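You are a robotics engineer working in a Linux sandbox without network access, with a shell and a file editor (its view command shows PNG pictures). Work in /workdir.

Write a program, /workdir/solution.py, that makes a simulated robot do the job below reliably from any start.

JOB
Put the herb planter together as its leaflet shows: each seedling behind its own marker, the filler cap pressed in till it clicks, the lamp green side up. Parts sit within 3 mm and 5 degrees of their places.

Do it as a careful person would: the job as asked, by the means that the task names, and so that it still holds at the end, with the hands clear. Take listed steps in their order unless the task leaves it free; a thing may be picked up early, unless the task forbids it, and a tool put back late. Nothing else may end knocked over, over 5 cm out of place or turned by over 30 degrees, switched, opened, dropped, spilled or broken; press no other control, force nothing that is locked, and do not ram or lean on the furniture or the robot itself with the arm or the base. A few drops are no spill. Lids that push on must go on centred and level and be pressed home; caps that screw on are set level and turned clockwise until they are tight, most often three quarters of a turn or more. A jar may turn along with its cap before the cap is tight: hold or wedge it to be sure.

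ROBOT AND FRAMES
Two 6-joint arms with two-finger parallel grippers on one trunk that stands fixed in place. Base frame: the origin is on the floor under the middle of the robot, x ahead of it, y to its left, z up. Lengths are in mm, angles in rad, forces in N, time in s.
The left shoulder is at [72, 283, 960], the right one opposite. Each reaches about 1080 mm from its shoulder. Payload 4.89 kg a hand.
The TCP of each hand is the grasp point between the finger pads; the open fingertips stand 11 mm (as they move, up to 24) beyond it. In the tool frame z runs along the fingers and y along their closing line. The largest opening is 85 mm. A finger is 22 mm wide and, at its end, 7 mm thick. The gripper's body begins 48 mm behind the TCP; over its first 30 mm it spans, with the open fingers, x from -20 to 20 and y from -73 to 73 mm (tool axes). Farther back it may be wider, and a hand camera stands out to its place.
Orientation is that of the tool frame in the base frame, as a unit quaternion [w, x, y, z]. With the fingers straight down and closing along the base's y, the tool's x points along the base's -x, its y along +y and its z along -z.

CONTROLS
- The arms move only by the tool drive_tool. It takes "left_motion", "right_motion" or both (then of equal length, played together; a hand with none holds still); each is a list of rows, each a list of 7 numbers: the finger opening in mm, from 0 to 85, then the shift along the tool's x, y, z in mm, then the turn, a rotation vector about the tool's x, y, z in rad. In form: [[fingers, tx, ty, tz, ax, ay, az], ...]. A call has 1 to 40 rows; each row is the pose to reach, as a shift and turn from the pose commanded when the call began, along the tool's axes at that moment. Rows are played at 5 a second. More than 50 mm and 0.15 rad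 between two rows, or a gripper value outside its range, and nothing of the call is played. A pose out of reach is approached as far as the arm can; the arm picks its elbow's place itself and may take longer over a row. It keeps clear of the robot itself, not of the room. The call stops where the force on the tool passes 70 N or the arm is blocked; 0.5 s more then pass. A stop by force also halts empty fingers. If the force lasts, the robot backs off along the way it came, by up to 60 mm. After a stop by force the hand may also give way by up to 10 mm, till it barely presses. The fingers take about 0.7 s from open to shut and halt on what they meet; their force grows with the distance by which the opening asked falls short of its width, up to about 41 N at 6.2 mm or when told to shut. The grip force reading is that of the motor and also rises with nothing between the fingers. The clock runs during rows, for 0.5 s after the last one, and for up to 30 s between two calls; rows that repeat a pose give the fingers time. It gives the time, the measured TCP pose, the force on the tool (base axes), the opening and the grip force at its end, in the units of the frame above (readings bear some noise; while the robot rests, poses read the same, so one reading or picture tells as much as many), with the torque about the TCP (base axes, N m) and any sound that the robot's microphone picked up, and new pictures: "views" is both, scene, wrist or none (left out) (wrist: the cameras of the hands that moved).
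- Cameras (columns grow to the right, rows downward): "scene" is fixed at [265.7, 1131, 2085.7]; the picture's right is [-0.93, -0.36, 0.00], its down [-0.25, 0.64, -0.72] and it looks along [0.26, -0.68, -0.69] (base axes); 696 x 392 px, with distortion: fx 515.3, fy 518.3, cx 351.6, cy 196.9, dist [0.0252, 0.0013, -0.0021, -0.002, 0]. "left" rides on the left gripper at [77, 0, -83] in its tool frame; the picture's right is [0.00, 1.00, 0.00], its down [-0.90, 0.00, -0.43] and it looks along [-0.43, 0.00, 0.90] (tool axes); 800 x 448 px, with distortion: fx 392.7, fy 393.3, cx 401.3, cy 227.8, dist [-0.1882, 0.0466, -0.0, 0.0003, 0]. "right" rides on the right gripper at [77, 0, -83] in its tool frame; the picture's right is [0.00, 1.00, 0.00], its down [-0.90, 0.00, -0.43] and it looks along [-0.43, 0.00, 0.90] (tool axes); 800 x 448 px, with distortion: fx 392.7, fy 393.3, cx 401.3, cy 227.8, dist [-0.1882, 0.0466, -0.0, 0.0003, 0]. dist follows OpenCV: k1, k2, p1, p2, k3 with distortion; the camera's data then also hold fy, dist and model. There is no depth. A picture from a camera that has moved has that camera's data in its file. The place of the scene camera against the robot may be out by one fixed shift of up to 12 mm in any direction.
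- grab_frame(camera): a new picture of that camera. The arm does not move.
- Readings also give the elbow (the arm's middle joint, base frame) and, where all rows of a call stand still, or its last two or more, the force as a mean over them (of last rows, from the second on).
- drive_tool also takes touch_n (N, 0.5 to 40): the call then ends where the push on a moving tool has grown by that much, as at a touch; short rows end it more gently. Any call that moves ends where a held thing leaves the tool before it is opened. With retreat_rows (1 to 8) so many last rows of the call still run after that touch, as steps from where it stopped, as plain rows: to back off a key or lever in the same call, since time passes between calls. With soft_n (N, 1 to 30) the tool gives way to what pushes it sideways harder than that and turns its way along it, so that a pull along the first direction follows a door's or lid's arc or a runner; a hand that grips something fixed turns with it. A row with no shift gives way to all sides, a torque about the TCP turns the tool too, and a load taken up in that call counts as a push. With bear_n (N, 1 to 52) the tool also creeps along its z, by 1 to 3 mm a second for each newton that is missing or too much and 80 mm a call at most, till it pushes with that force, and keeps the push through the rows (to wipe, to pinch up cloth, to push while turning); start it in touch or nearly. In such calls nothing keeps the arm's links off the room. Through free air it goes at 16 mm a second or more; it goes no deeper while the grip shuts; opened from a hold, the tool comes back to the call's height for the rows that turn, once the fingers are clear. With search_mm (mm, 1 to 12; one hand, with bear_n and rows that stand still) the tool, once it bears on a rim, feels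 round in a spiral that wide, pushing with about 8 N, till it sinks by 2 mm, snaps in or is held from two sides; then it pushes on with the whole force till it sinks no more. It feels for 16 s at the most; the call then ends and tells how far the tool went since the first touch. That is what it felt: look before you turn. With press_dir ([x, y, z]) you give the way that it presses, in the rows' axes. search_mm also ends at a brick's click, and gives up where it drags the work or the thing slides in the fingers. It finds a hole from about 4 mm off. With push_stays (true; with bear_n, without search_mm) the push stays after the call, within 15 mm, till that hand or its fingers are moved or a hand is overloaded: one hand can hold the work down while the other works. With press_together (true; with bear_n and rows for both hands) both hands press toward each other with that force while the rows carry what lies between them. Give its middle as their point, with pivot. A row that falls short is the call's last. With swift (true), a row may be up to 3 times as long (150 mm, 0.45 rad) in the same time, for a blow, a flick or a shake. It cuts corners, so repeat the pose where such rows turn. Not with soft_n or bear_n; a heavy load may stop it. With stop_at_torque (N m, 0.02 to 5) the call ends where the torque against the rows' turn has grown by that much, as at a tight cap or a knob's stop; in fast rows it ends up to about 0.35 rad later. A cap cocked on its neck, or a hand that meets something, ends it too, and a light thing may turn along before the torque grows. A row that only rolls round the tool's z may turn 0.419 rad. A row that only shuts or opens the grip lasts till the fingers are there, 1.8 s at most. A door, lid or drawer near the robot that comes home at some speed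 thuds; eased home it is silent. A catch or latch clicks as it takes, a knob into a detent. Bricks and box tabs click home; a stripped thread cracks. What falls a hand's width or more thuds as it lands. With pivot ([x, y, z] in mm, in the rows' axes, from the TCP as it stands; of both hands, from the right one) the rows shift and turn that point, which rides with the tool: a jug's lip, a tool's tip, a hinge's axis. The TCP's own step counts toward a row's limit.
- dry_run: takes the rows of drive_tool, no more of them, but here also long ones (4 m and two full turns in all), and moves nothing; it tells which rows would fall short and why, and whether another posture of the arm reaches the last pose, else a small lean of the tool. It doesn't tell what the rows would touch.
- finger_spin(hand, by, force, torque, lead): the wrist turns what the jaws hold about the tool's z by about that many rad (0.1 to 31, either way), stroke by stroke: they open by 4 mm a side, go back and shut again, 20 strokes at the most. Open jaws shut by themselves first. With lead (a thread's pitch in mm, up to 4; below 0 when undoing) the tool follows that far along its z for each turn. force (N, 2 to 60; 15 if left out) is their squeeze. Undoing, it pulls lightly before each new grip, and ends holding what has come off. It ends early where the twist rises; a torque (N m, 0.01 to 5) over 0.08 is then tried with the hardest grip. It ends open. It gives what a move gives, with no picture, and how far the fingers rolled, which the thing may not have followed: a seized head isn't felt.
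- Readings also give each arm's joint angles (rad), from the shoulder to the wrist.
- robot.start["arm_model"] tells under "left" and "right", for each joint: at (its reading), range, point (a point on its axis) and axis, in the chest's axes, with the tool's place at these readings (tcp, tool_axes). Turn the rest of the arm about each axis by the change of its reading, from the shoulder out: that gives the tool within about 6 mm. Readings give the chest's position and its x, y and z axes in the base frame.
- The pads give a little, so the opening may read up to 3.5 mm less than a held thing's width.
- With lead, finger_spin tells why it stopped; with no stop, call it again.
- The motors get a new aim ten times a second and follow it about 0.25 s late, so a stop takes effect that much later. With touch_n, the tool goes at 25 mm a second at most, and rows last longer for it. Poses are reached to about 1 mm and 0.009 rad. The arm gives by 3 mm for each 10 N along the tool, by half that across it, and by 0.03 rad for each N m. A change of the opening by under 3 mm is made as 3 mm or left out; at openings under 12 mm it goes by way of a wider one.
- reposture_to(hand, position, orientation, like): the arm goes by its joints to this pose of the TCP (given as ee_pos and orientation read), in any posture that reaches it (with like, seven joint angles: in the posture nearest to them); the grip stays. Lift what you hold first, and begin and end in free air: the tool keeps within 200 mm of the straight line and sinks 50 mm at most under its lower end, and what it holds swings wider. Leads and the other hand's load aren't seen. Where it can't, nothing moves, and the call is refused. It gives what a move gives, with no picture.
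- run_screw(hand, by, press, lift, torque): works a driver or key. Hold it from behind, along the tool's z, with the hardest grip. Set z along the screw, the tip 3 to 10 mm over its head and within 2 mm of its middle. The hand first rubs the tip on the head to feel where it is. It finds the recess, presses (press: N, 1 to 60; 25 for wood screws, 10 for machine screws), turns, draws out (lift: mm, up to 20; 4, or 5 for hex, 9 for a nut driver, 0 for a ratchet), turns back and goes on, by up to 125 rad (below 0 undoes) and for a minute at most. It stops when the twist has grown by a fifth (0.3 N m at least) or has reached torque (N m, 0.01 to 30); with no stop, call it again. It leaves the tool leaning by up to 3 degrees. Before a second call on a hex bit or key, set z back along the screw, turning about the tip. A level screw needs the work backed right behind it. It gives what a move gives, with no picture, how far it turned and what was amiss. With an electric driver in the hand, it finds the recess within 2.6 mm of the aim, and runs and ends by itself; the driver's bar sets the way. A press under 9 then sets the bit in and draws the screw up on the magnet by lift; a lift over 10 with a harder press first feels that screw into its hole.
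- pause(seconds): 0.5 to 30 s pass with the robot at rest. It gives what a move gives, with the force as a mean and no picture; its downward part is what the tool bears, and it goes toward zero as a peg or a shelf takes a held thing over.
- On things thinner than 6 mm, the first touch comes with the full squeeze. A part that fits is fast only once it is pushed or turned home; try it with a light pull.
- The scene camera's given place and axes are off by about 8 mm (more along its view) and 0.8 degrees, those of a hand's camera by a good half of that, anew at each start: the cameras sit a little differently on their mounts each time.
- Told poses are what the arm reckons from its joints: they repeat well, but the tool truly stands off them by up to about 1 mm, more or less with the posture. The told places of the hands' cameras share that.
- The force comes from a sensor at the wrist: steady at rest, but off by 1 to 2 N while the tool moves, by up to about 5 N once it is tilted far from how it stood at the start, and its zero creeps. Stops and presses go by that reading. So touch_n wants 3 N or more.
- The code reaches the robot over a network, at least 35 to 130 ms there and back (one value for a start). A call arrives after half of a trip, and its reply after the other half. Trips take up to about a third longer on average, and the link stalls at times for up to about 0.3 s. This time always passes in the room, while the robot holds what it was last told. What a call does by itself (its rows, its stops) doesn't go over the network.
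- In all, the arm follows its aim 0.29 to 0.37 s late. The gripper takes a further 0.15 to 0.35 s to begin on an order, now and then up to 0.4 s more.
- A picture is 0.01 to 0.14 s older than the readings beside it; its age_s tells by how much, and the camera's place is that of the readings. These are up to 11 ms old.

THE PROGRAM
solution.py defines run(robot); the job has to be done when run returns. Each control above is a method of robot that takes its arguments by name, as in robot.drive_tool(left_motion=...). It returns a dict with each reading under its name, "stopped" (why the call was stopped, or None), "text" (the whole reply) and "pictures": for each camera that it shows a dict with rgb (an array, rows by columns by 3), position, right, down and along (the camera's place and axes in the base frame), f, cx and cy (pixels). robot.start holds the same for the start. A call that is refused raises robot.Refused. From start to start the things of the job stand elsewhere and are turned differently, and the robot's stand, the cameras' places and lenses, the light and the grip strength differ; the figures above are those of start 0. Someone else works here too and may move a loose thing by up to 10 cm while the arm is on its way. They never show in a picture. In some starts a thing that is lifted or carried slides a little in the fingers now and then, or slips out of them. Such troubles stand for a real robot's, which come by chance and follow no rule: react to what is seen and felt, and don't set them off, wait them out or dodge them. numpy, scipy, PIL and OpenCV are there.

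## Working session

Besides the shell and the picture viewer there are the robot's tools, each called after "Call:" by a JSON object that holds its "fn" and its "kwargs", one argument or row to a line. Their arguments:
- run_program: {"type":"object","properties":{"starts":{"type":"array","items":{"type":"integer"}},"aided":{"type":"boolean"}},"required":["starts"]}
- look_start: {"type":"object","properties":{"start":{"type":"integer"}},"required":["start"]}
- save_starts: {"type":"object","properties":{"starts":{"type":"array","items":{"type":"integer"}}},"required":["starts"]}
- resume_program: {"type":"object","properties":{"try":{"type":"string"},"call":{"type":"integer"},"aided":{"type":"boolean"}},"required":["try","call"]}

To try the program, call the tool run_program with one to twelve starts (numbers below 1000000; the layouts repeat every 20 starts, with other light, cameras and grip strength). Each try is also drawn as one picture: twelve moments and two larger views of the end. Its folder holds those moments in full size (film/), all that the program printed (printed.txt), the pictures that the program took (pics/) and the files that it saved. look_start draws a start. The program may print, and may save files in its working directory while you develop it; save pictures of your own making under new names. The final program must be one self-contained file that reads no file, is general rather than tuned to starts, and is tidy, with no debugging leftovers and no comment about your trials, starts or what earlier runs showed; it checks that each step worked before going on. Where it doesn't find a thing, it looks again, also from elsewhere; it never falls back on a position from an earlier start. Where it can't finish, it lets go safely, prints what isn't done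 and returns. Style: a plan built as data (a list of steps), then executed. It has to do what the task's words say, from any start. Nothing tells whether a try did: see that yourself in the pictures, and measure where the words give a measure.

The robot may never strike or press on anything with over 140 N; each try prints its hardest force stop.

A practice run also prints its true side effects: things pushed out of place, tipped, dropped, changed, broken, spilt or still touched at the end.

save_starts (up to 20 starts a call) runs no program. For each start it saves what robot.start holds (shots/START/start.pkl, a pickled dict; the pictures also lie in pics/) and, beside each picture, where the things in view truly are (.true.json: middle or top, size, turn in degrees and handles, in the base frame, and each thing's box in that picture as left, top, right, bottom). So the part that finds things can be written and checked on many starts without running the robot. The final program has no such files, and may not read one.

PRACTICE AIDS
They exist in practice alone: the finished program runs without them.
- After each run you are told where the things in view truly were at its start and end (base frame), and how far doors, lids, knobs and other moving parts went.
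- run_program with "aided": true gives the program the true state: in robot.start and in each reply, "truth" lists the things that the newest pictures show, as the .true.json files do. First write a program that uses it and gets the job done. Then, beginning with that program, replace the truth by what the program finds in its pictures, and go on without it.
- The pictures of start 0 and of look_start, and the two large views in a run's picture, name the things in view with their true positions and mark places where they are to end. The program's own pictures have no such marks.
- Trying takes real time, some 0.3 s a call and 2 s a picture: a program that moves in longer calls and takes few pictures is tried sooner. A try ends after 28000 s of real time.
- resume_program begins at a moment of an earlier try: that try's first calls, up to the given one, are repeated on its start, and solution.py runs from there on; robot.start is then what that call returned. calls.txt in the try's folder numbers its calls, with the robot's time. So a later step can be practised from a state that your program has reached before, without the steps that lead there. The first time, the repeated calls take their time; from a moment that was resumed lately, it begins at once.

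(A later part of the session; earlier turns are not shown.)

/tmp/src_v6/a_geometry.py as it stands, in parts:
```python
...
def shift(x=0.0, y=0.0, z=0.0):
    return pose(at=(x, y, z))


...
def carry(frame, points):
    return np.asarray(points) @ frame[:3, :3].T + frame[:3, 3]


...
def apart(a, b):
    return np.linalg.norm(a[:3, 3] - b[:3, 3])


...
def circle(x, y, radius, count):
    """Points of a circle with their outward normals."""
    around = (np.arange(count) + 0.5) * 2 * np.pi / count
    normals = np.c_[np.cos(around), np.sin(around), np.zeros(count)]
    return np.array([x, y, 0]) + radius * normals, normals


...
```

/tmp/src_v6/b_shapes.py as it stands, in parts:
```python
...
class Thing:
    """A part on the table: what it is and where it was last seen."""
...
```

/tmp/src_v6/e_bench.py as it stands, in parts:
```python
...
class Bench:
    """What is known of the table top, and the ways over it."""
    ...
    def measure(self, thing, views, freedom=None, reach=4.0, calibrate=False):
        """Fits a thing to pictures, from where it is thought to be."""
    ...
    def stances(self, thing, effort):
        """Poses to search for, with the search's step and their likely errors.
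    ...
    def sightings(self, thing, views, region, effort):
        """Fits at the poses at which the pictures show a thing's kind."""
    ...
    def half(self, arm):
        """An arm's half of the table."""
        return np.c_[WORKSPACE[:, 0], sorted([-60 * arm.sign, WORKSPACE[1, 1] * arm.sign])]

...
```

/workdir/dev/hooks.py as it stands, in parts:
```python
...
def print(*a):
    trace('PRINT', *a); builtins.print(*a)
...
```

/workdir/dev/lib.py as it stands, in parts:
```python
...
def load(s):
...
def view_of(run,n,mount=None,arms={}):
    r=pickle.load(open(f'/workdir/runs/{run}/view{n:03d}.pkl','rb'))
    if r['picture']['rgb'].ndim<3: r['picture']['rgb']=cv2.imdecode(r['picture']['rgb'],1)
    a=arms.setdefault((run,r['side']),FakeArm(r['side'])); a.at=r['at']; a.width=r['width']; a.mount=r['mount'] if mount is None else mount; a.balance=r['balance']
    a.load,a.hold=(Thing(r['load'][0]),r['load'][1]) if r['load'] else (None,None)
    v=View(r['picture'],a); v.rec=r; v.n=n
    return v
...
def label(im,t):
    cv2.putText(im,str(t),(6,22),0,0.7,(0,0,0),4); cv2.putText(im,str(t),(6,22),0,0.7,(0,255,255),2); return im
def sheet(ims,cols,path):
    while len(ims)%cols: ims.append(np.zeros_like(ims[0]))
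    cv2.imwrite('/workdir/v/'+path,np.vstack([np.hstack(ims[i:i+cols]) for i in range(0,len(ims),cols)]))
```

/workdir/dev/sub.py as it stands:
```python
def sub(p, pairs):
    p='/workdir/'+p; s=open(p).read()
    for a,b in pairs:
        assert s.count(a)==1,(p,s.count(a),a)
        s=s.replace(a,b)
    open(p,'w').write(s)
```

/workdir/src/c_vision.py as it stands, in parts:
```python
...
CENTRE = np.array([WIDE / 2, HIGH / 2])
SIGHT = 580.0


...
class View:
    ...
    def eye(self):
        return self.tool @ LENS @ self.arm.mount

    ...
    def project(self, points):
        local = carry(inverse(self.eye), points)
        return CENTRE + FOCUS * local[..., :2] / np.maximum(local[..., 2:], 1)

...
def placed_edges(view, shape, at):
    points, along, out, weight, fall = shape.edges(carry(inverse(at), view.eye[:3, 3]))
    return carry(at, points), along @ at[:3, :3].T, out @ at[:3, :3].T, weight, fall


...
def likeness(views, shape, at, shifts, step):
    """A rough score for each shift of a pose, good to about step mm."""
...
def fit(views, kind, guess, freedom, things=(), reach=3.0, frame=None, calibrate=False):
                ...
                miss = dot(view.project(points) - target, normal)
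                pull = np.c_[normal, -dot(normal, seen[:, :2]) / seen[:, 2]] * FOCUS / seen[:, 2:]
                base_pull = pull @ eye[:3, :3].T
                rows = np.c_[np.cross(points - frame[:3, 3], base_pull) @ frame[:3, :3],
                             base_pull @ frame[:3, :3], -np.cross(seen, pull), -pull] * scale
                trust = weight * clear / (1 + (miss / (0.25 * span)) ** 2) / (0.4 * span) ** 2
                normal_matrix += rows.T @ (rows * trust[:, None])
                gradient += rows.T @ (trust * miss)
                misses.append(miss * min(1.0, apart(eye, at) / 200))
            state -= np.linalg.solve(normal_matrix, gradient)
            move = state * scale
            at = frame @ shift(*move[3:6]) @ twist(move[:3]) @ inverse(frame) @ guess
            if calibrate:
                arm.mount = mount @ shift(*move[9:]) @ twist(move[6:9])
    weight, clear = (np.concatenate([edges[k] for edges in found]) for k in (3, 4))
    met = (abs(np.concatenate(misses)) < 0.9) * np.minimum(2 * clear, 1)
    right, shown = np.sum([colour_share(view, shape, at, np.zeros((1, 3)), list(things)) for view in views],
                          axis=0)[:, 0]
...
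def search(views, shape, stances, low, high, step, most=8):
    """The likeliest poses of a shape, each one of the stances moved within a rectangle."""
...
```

View /workdir/v/t16.png

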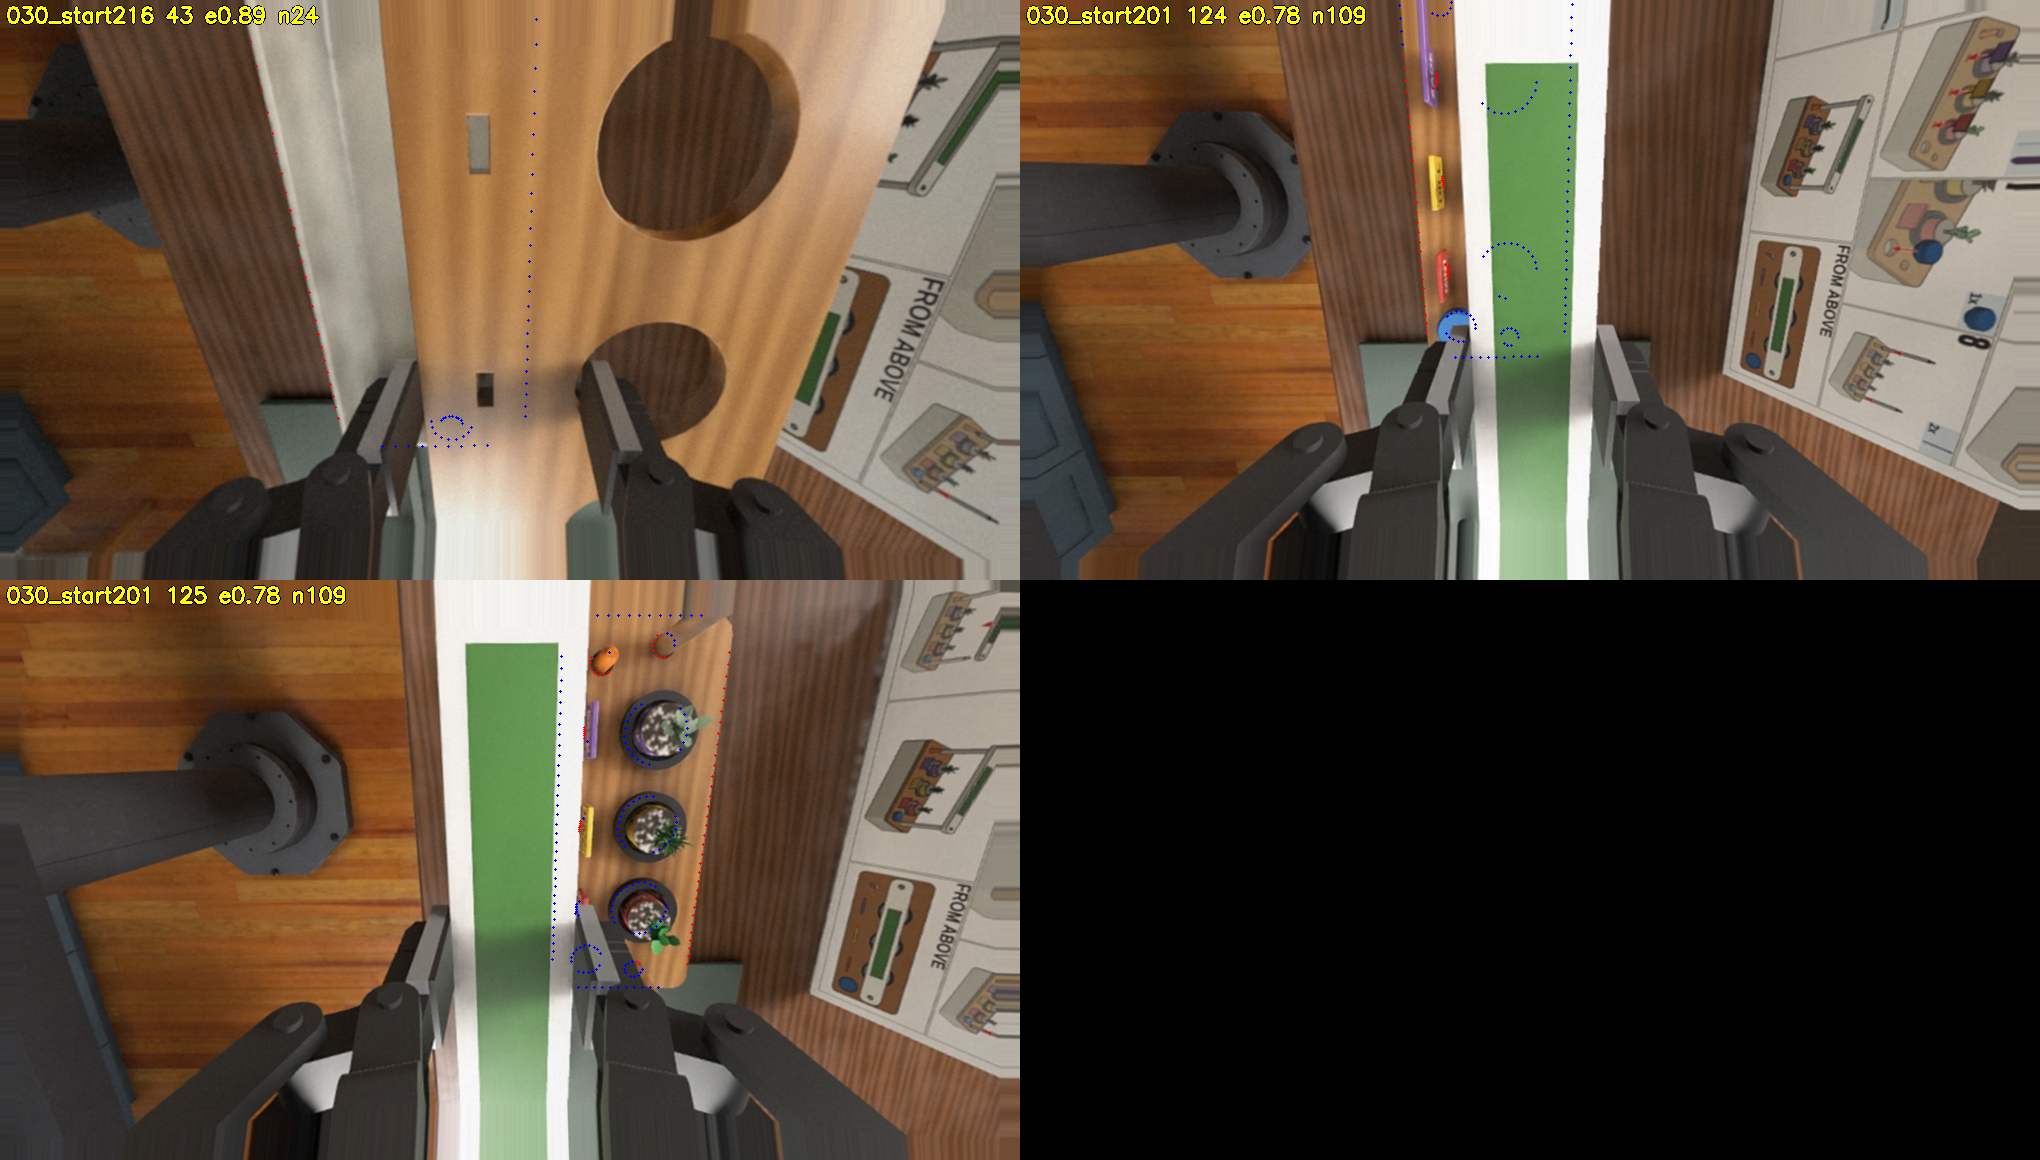

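```bash
cd /workdir; PYTHONPATH=dev python3 - <<'EOF'
from sub import sub
sub('src/c_vision.py',[("""                misses.append(miss * min(1.0, apart(eye, at) / 200))
""","""                if len(views) > 2:
                    rows = normal * trust[:, None]
                    miss -= normal @ np.clip(np.linalg.solve(rows.T @ normal + np.eye(2), rows.T @ miss), -PLAY, PLAY)
                misses.append(miss * min(1.0, apart(eye, at) / 200))
"""),("SIGHT = 580.0\n","SIGHT = 580.0  # how far off a part can be made out\nPLAY = 1.3     # pixels by which pictures from different postures of an arm may disagree\n")])
EOF
cd dev; cat > t17.py <<'EOF'
from lib import *
import re
cv2.setNumThreads(1)
def bench_of(run):
    st=sorted(glob.glob(f'../runs/{run}/state*.pkl'))[1]; d=pickle.load(open(st,'rb'))
    b=Bench.__new__(Bench); b.things=[]; b.missing=[]; b.ghosts=[]; b.table=d['table']; b.region=d.get('region',WORKSPACE)
    for v,known in d['things']:
        t=Thing(v['kind']); vars(t).update(v)
        if known: b.things.append(t)
    return b,d
if __name__=='__main__':
  for run in sys.argv[1:]:
    b,d=bench_of(run); yc=round(b.all('trough')[0].at[1,3]/50)*50
    b.things=[t for t in b.things if t.kind!='post']
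    good=lambda f:f.edges>0.35 and f.count>20
    for k,side in enumerate(('right','left')):
        vs=[view_of(run,n,d['arms'][k]['mount']) for n in range(6*k,6*k+6)]
        vs[0].arm.calibrated=True; vs[0].arm.balance=d['arms'][k]['balance']; vs[0].arm.sign=2*k-1
        for effort in (0,2):
            out=[]
            for f in b.sightings(Thing('post'),vs,b.half(vs[0].arm),effort):
                true=min(np.hypot(f.at[0,3]-x,f.at[1,3]-yc+420) for x in (665,735))<4 and f.at[2,2]>0.99
                e=[]
                for PLAY in (0,1.3):
                    e.append(b.measure(Thing('post',f.at),vs,STANDING if effort==0 else TUMBLED,2).edges)
                out.append('%s%.2f/%.2f n%d'%('T' if true else 'up' if f.at[2,2]>0.9 else 'ly',*e,f.count))
            print(run,side,effort,' '.join(out),flush=True)
EOF
export OMP_NUM_THREADS=1; (timeout 550 python t17.py 030_start216 030_start201 029_start202 029_start204 029_start209 029_start213 > /tmp/a.txt 2>&1 &  timeout 550 python t17.py 022_start100 022_start101 022_start102 022_start119 021_start103 021_start111 021_start112 > /tmp/b.txt 2>&1; wait); cat /tmp/a.txt /tmp/b.txt
```

```text
Traceback (most recent call last):
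  File "/workdir/dev/t17.py", line 21, in <module>
    for f in b.sightings(Thing('post'),vs,b.half(vs[0].arm),effort):
             ~~~~~~~~~~~^^^^^^^^^^^^^^^^^^^^^^^^^^^^^^^^^^^^^^^^^^^
  File "src", line 1096, in sightings
  File "src", line 1051, in measure
  File "src", line 950, in solid
AttributeError: 'Bench' object has no attribute 'arms'
Traceback (most recent call last):
  File "/workdir/dev/t17.py", line 21, in <module>
    for f in b.sightings(Thing('post'),vs,b.half(vs[0].arm),effort):
             ~~~~~~~~~~~^^^^^^^^^^^^^^^^^^^^^^^^^^^^^^^^^^^^^^^^^^^
  File "src", line 1096, in sightings
  File "src", line 1051, in measure
  File "src", line 950, in solid
AttributeError: 'Bench' object has no attribute 'arms'
```

```bash
cd /workdir/dev; sed -i 's/b.ghosts=\[\];/b.ghosts=[]; b.arms=[];/' t17.py; export OMP_NUM_THREADS=1; (timeout 550 python t17.py 030_start216 030_start201 029_start202 029_start204 029_start209 029_start213 > /tmp/a.txt 2>&1 &  timeout 550 python t17.py 022_start100 022_start101 022_start102 022_start119 021_start103 021_start111 021_start112 > /tmp/b.txt 2>&1; wait); cat /tmp/a.txt /tmp/b.txt
```

```text
030_start216 right 0 
030_start216 right 2 ly0.68/0.68 n324 ly0.65/0.65 n342
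030_start216 left 0 
030_start216 left 2 ly0.70/0.70 n369
030_start201 right 0 T0.79/0.79 n400 T0.75/0.75 n463
030_start201 right 2 ly0.74/0.74 n292 ly0.71/0.71 n320
030_start201 left 0 
030_start201 left 2 
029_start202 right 0 T0.82/0.82 n419 T0.81/0.81 n460
029_start202 right 2 ly0.56/0.56 n428 ly0.65/0.65 n412 ly0.65/0.65 n276
029_start202 left 0 
029_start202 left 2 ly0.88/0.88 n370 ly0.83/0.83 n374
029_start204 right 0 up0.73/0.73 n448 up0.67/0.67 n482
029_start204 right 2 up0.58/0.58 n586 ly0.69/0.69 n349 ly0.58/0.58 n469
029_start204 left 0 
029_start204 left 2 ly0.70/0.70 n279 ly0.62/0.62 n287
029_start209 right 0 T0.84/0.84 n541 T0.84/0.84 n405
029_start209 right 2 ly0.72/0.72 n331 ly0.57/0.57 n436 ly0.59/0.59 n127 ly0.58/0.58 n416
029_start209 left 0 
029_start209 left 2 
029_start213 right 0 T0.77/0.77 n426 T0.84/0.84 n456
029_start213 right 2 ly0.60/0.60 n307 ly0.68/0.68 n273 ly0.59/0.59 n616
029_start213 left 0 
029_start213 left 2 ly0.77/0.77 n377 ly0.79/0.79 n352
022_start100 right 0 T0.77/0.77 n437 T0.71/0.71 n492
022_start100 right 2 T0.77/0.77 n437 ly0.64/0.64 n201
022_start100 left 0 
022_start100 left 2 ly0.89/0.89 n340 ly0.84/0.84 n343 ly0.87/0.87 n350
022_start101 right 0 T0.81/0.81 n388 T0.75/0.75 n473
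022_start101 right 2 ly0.59/0.59 n617 ly0.68/0.68 n335 ly0.55/0.55 n251 ly0.73/0.73 n286 ly0.65/0.65 n342
022_start101 left 0 
022_start101 left 2 ly0.61/0.61 n350 ly0.73/0.73 n364
022_start102 right 0 T0.79/0.79 n433 T0.80/0.80 n457
022_start102 right 2 ly0.55/0.55 n617 ly0.68/0.68 n210 ly0.58/0.58 n256
022_start102 left 0 
022_start102 left 2 
022_start119 right 0 T0.79/0.79 n449 T0.77/0.77 n449
022_start119 right 2 ly0.67/0.67 n233 ly0.57/0.57 n297 ly0.57/0.57 n368 ly0.57/0.57 n304
022_start119 left 0 
022_start119 left 2 ly0.74/0.74 n373 ly0.75/0.75 n365
021_start103 right 0 up0.74/0.74 n100 up0.56/0.56 n65 T0.82/0.82 n530 T0.85/0.85 n401
021_start103 right 2 ly0.61/0.61 n231 ly0.73/0.73 n334
021_start103 left 0 up0.62/0.62 n86
021_start103 left 2 ly0.62/0.62 n381
021_start111 right 0 T0.82/0.82 n440 T0.83/0.83 n484
021_start111 right 2 ly0.55/0.55 n422 ly0.60/0.60 n208 ly0.60/0.60 n195 ly0.65/0.65 n424
021_start111 left 0 up0.88/0.88 n54 up0.66/0.66 n63 up0.66/0.66 n96
021_start111 left 2 ly0.62/0.62 n319 ly0.58/0.58 n261 ly0.60/0.60 n292 ly0.71/0.71 n323 ly0.43/0.43 n71
021_start112 right 0 T0.82/0.82 n453 T0.72/0.72 n476
021_start112 right 2 ly0.60/0.60 n366 ly0.60/0.60 n386 ly0.64/0.64 n614 T0.63/0.63 n592 T0.57/0.57 n609 ly0.60/0.60 n245
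021_start112 left 0 up0.78/0.78 n65 up0.60/0.60 n131 up0.66/0.66 n26
021_start112 left 2 ly0.57/0.57 n100 ly0.69/0.69 n272
```

```bash
cd /workdir/dev; cat > t18.py <<'EOF'
import lib
from lib import *
from t17 import bench_of
ims=[]
def crop(v,at,tag,S=330,dots=True):
    sh=SHAPES['post']; u=np.clip(v.project(carry(at,sh.skin)),0,[WIDE,HIGH]); c=(u.min(0)+u.max(0))/2; half=max((u.max(0)-u.min(0)).max()/2+25,40); sc=S/2/half
    M=np.array([[sc,0,S/2-sc*c[0]],[0,sc,S/2-sc*c[1]]]); im=cv2.warpAffine(v.rgb[:,:,::-1],M,(S,S),flags=cv2.INTER_CUBIC)
    p=placed_edges(v,sh,at)[0][::3]
    for q in v.project(p)@M[:,:2].T+M[:,2]: cv2.circle(im,(int(q[0]*16),int(q[1]*16)),10,(0,0,255),-1,cv2.LINE_AA,4)
    return label(im,tag)
for run,k,effort in (('030_start216',0,0),('029_start202',0,0),('029_start202',1,2),('022_start100',1,2),('030_start201',0,2)):
    b,d=bench_of(run); yc=round(b.all('trough')[0].at[1,3]/50)*50; b.things=[t for t in b.things if t.kind!='post']
    vs=[view_of(run,n,d['arms'][k]['mount']) for n in range(6*k,6*k+6)]
    vs[0].arm.calibrated=True; vs[0].arm.sign=2*k-1
    if effort: f=max(b.sightings(Thing('post'),vs,b.half(vs[0].arm),effort),key=weight)
    else:
        for lib.PLAY in (0,1.3):
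            f=b.measure(Thing('post',shift(735,yc-420,957)),vs,STANDING,4.5); print(run,lib.PLAY,f.at[:3,3],f.edges)
    ims+=[crop(v,f.at,'%s %d %.2f'%(run[9:],v.n,f.edges)) for v in vs]
sheet(ims,6,'t18.png')
EOF
python t18.py
```

```text
030_start216 0 [ 734.74 -372.98  957.23] 0.6081189232210955
030_start216 1.3 [ 734.74 -372.98  957.23] 0.6688714559192864
029_start202 0 [ 734.89 -369.44  957.65] 0.7848868172446801
029_start202 1.3 [ 734.89 -369.44  957.65] 0.8093357373906006
```

View /workdir/v/t18.png

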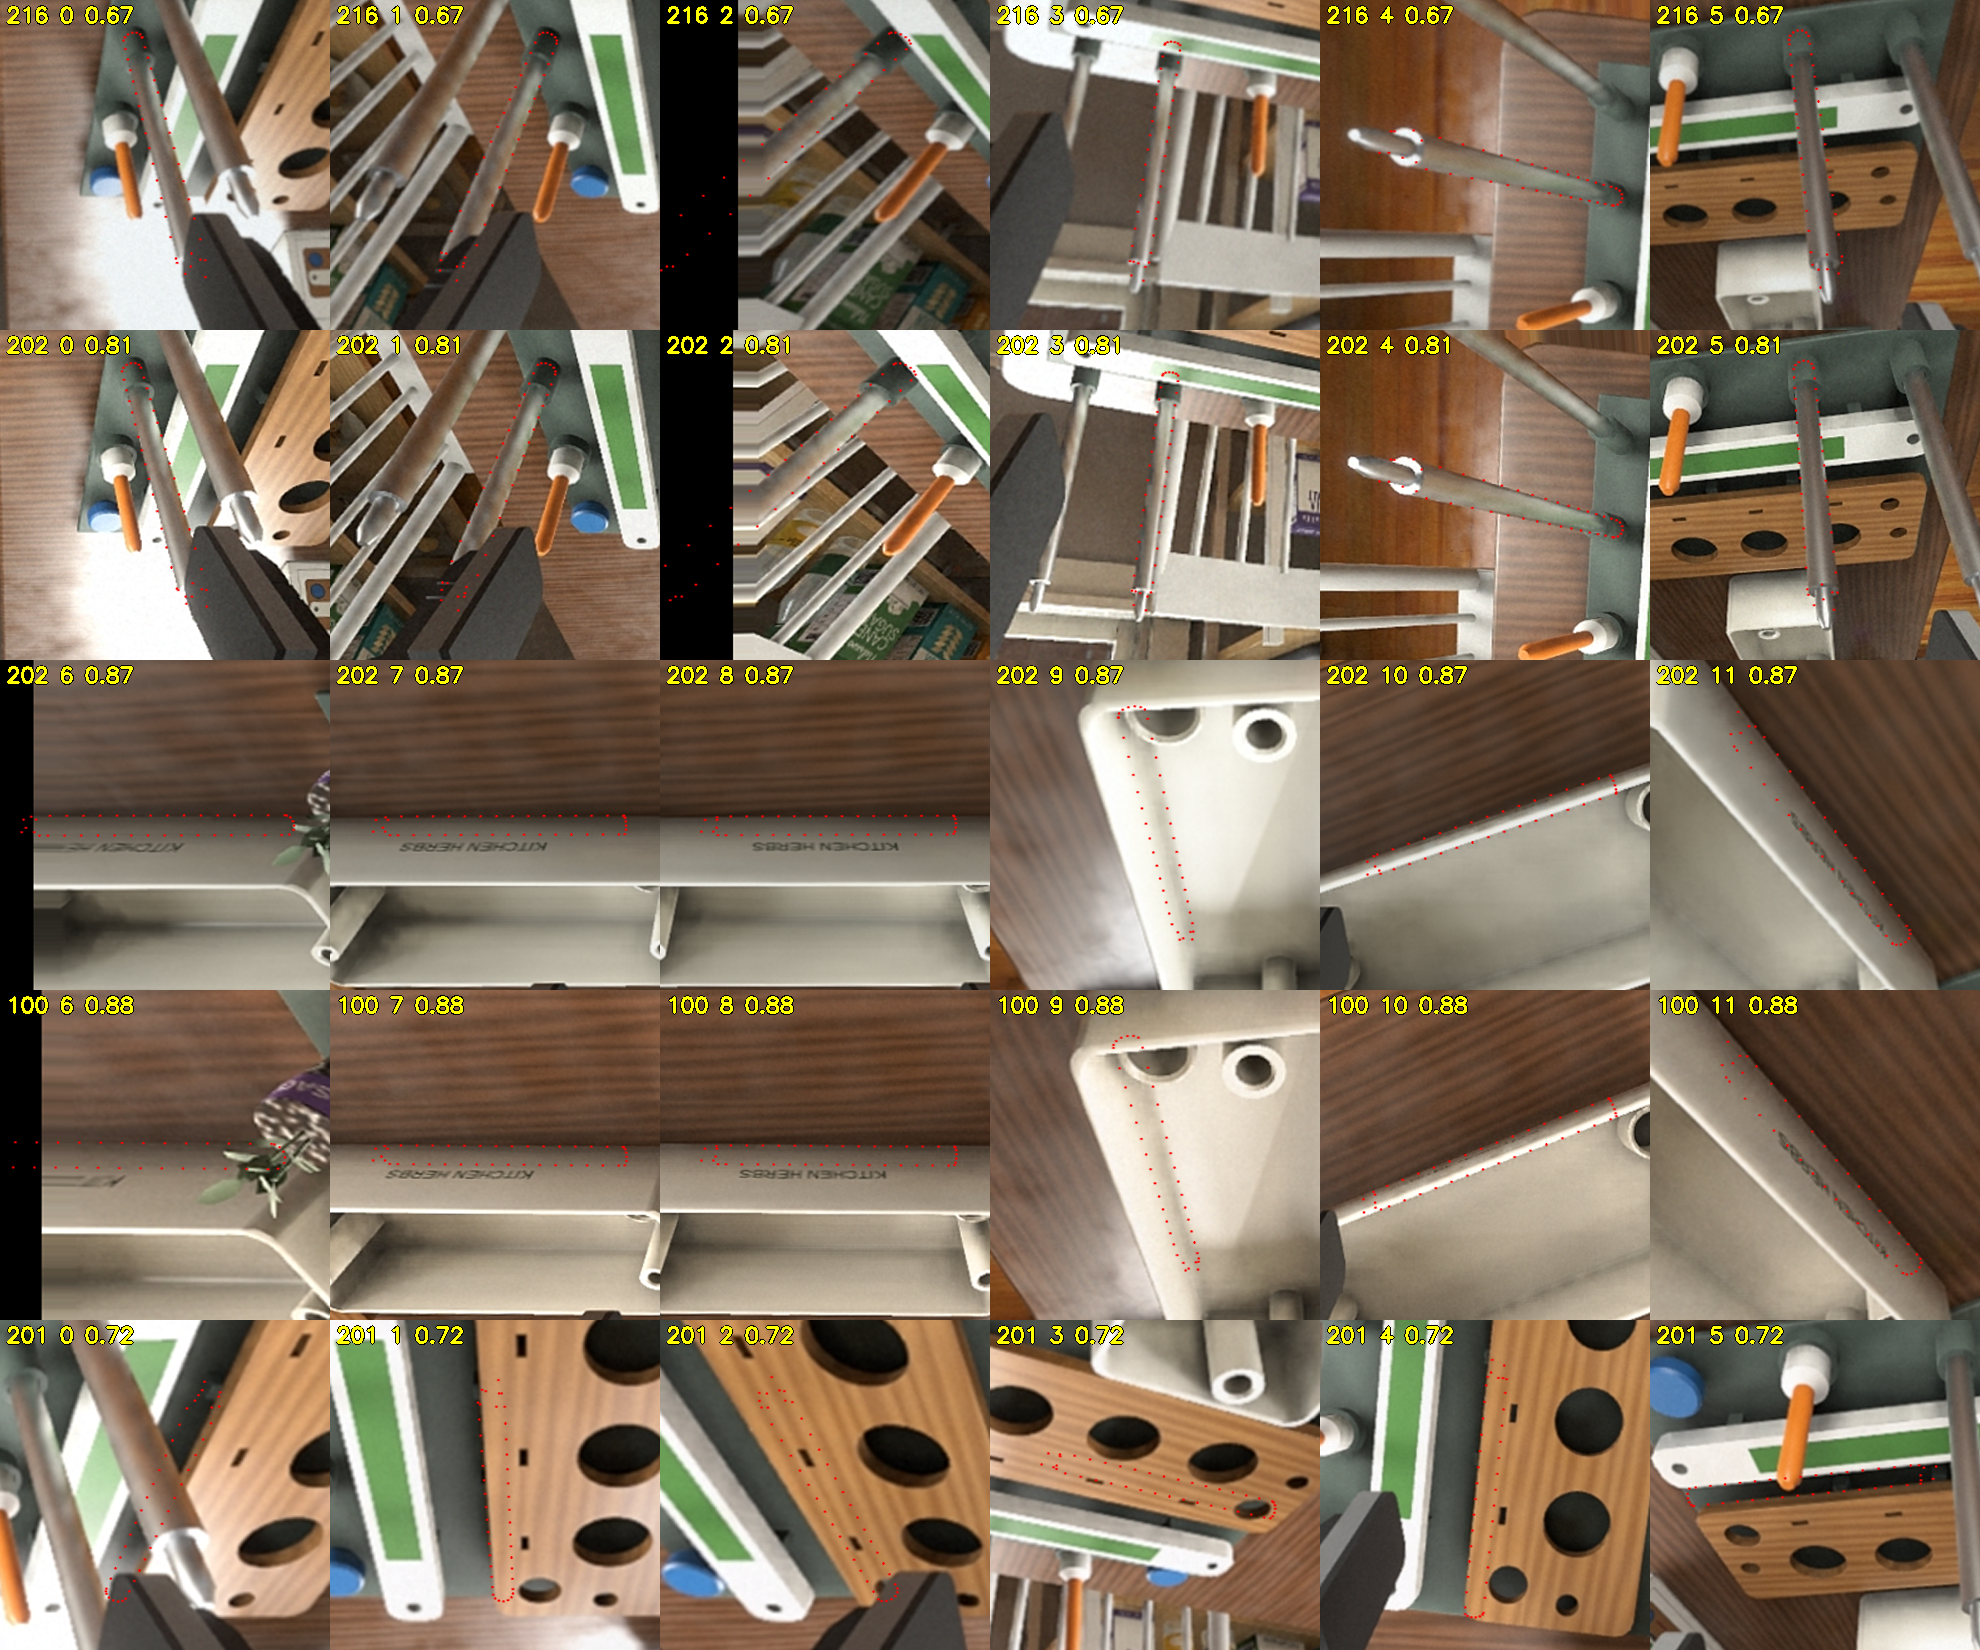

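```bash
cd /workdir/dev; cat > t19.py <<'EOF'
import lib
from lib import *
from t17 import bench_of
run='030_start216'; k=0
b,d=bench_of(run); b.things=[t for t in b.things if t.kind!='post']
vs=[view_of(run,n,d['arms'][k]['mount']) for n in range(6*k,6*k+6)]
vs[0].arm.calibrated=True; vs[0].arm.sign=2*k-1
st,step,fr=b.stances(Thing('post'),0)
for g in search(vs,SHAPES['post'],st,*np.clip(b.half(vs[0].arm),*b.region),step):
    o=[]
    for lib.PLAY in (0,1.3,2):
        f=b.measure(Thing('post',g),vs,fr,4.5); o.append(f.edges)
    print(g[:3,3],likeness(vs,SHAPES['post'],g,np.zeros((1,3)),step),f.at[:3,3],np.round(o,2),int(f.count))
for x in (665,735):
    f=b.measure(Thing('post',shift(x,-373,957)),vs,STANDING,4.5); print(f.at[:3,3],f.edges,likeness(vs,SHAPES['post'],f.at,np.zeros((1,3)),step))
    for v in vs:
        g=b.measure(Thing('post',f.at),[v],LEVEL,3); print('   ',v.n,g.at[:3,3]-f.at[:3,3],'%.2f %d'%(g.edges,g.count))
EOF
python t19.py; sed -n 1,30p ../runs/030_start216/trace.txt | cut -c1-170; cat ../runs/030_start216/printed.txt | head; python - <<'EOF'
import json,glob
for f in sorted(glob.glob('/workdir/shots/16/pics/*.true.json'))[:3]:
    for t in json.load(open(f))['things']:
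        if 'post' in t['name'] or 'deck' in t['name']: print(t['name'],t['centre'])
EOF
```

```text
[ 737.   -371.26  956.83] [0.3] [ 734.4  -372.93  957.19] [0.5  0.55 0.55] 481
[ 668.   -374.26  956.83] [0.29] [ 665.94 -371.84  956.83] [0.46 0.55 0.55] 390
[ 824.   -371.26  956.83] [0.2] [ 825.08 -372.18  956.85] [0.25 0.26 0.26] 408
[ 734.   -332.26  956.83] [0.2] [ 733.87 -330.56  957.06] [0.36 0.35 0.35] 493
[ 797.   -455.26  956.83] [0.19] [ 796.03 -458.45  956.5 ] [0.3  0.31 0.31] 378
[ 665.   -398.26  956.83] [0.18] [ 666.88 -398.96  956.18] [0.27 0.28 0.28] 376
[ 743.   -443.26  956.83] [0.17] [ 741.92 -443.09  956.09] [0.31 0.33 0.33] 459
[ 725.   -104.26  956.83] [0.14] [ 726.9  -105.55  956.53] [0.29 0.29 0.29] 482
[ 664.83 -372.53  957.44] 0.6075213087791823 [0.3]
    0 [ 0.36  0.09 -0.04] 0.78 93
    1 [ 0.97 -0.72 -0.39] 0.63 94
    2 [-1.02 -0.67 -0.  ] 0.40 12
    3 [-1.05 -0.08 -0.  ] 0.79 26
    4 [0.27 0.68 0.  ] 0.87 67
    5 [ 1.19  1.52 -0.08] 0.63 94
[ 734.81 -372.97  957.43] 0.6548548785366711 [0.34]
    0 [ 0.01  0.15 -0.18] 0.89 75
    1 [-1.89  0.93  0.16] 0.82 77
    2 [-0.23  0.05  0.  ] 0.67 47
    3 [-0.74 -2.25  0.4 ] 0.66 93
    4 [0.1  0.25 0.17] 0.70 95
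    5 [1.34 0.82 0.13] 0.79 94
   0.0    0 STATE 0 find the parts
   0.0    1   call 1 right {} [618.9, -226.0, 1095.3] F [0.0, -0.2, -0.2] w 85.0 85.1 0.0 
   0.1    8 view 0 right [ 610.1 -459.9 1004.9] call 3
   0.2   11 view 1 right [ 609.2 -239.8 1004.7] call 4
   0.3   14 view 2 right [ 609.3  -20.  1004.2] call 5
   3.9   14   fit#0 deck [0, 1, 2] [ 798.21 -208.92  780.39] d [-1.79  0.08  0.39] [-0.02 -0.17 -0.23] e0.96 c0.96 n612 
   4.3   14   fit#6 deck [0, 1, 2] [ 868.78 -214.3   780.39] d [-1.22  1.7   0.39] [-0.05 -0.07  3.97] e0.58 c0.79 n558 
   4.4   23 view 3 right [ 708.6   20.3 1005. ] call 6
   4.5   30 view 4 right [ 802.3 -209.5 1005.1] call 7
   4.6   38 view 5 right [ 761.5 -452.4 1005.2] call 8
   4.8   38   fit#8 deck [0, 1, 2, 3, 4, 5] [ 790.08 -207.88  780.21] d [-8.14  1.04 -0.18] [-0.11  0.21  0.03] e0.92 c0.97 n1240 
   4.9   38   fit#9 deck [0, 1, 2, 3, 4, 5] [ 790.07 -207.89  780.19] d [-0.01 -0.   -0.02] [-0.  0. -0.] e0.92 c0.97 n1240 
   4.9   38 CAL right [ 790.07 -207.89  780.19] mount [ 0.54 -3.81  0.89] [ 0.48  0.28 -0.  ]
   4.9   40   call 9 left {} [499.7, 499.7, 1099.8] F [0.1, -0.6, -0.1] w 85.0 85.1 0.0 
   5.0   50 view 6 left [ 609.4  459.9 1004.8] call 11
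   5.1   53 view 7 left [ 609.6  240.1 1005.1] call 12
   5.2   56 view 8 left [ 610.    19.9 1004.8] call 13
   8.4   56   fit#10 trough [6, 7, 8] [780.68  50.49 824.99] d [ 1.68  0.49 -0.21] [-0.04  0.06 -0.03] e0.95 c0.99 n279 
   8.8   66 view 9 left [ 792.9  232.8 1002.3] call 14
   8.9   73 view 10 left [747.1  71.1 999.4] call 15
   9.0   81 view 11 left [ 679.3 -101.3 1001.7] call 16
   9.3   81   fit#18 trough [6, 7, 8, 9, 10, 11] [789.9   49.73 824.47] d [ 9.23 -0.76 -0.51] [-0.03  0.04 -0.  ] e0.93 c0.99 n610 
   9.4   81   fit#19 trough [6, 7, 8, 9, 10, 11] [789.91  49.74 824.46] d [ 0.01  0.01 -0.02] [0.   0.01 0.01] e0.93 c0.99 n610 
   9.4   81 CAL left [789.91  49.74 824.46] mount [-2.18  4.58  1.97] [0.08 0.66 0.06]
  18.1   81   fit#21 leaflet [3, 5, 7, 8, 9, 10, 11] [1020.09   77.29  749.83] d [3.09 0.55 0.  ] [0.04 0.51 0.3 ] e0.63 c1.00 n215 
  19.3   81   fit#28 float [0, 1, 2, 3, 4, 5] [ 820.47 -372.51  863.7 ] d [-0.53  1.75 -0.13] [-0.29  0.42  0.  ] e0.83 c0.95 n448 
  21.6   81   fit#32 cup [6, 7, 8, 10, 11] [674.42 329.74 813.26] d [ 0.42 -0.26  0.43] [0.26 0.03 0.  ] e0.67 c0.98 n389 
  21.7   81   fit#33 cup [6, 7, 8, 10, 11] [749.54 329.81 812.83] d [ 0.54 -0.19  0.01] [ 0.02 -0.    0.  ] e0.72 c0.89 n436 
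  22.4   81   fit#38 sage seedling [6, 7, 8, 9, 10, 11] [674.61 254.75 825.28] d [ 0.61 -0.25 -0.54] [-0.12  0.16  0.  ] e0.73 c0.98 n333 
  22.9   81   fit#39 dill seedling [6, 7, 8, 9, 10, 11] [749.82 254.52 824.8 ] d [ 0.82 -0.48 -1.03] [0.53 0.49 0.  ] e0.68 c0.98 n335 
float into its tube: the float is not where it was
net cup for the sage: the cup is not where it was
mint seedling: the left arm was stopped in row 4 (left hand): the held thing left the tool; the commanded pose is now the measured one
mint marker: the mint marker has slid in the fingers
right post: there is no way to grip the post
mint seedling: there is no way to grip the mint seedling
mint seedling: there is no way to grip the mint seedling
mint seedling: there is no way to grip the mint seedling
mint seedling: there is no way to grip the mint seedling
mint seedling: there is no way to grip the mint seedling
planter deck [790.0, -205.0, 772.0]
lamp post [665.0, -370.0, 857.0]
lamp post [735.0, -370.0, 857.0]
planter deck [790.0, -205.0, 772.0]
lamp post [665.0, -370.0, 857.0]
lamp post [735.0, -370.0, 857.0]
planter deck [790.0, -205.0, 772.0]
lamp post [665.0, -370.0, 857.0]
lamp post [735.0, -370.0, 857.0]
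```

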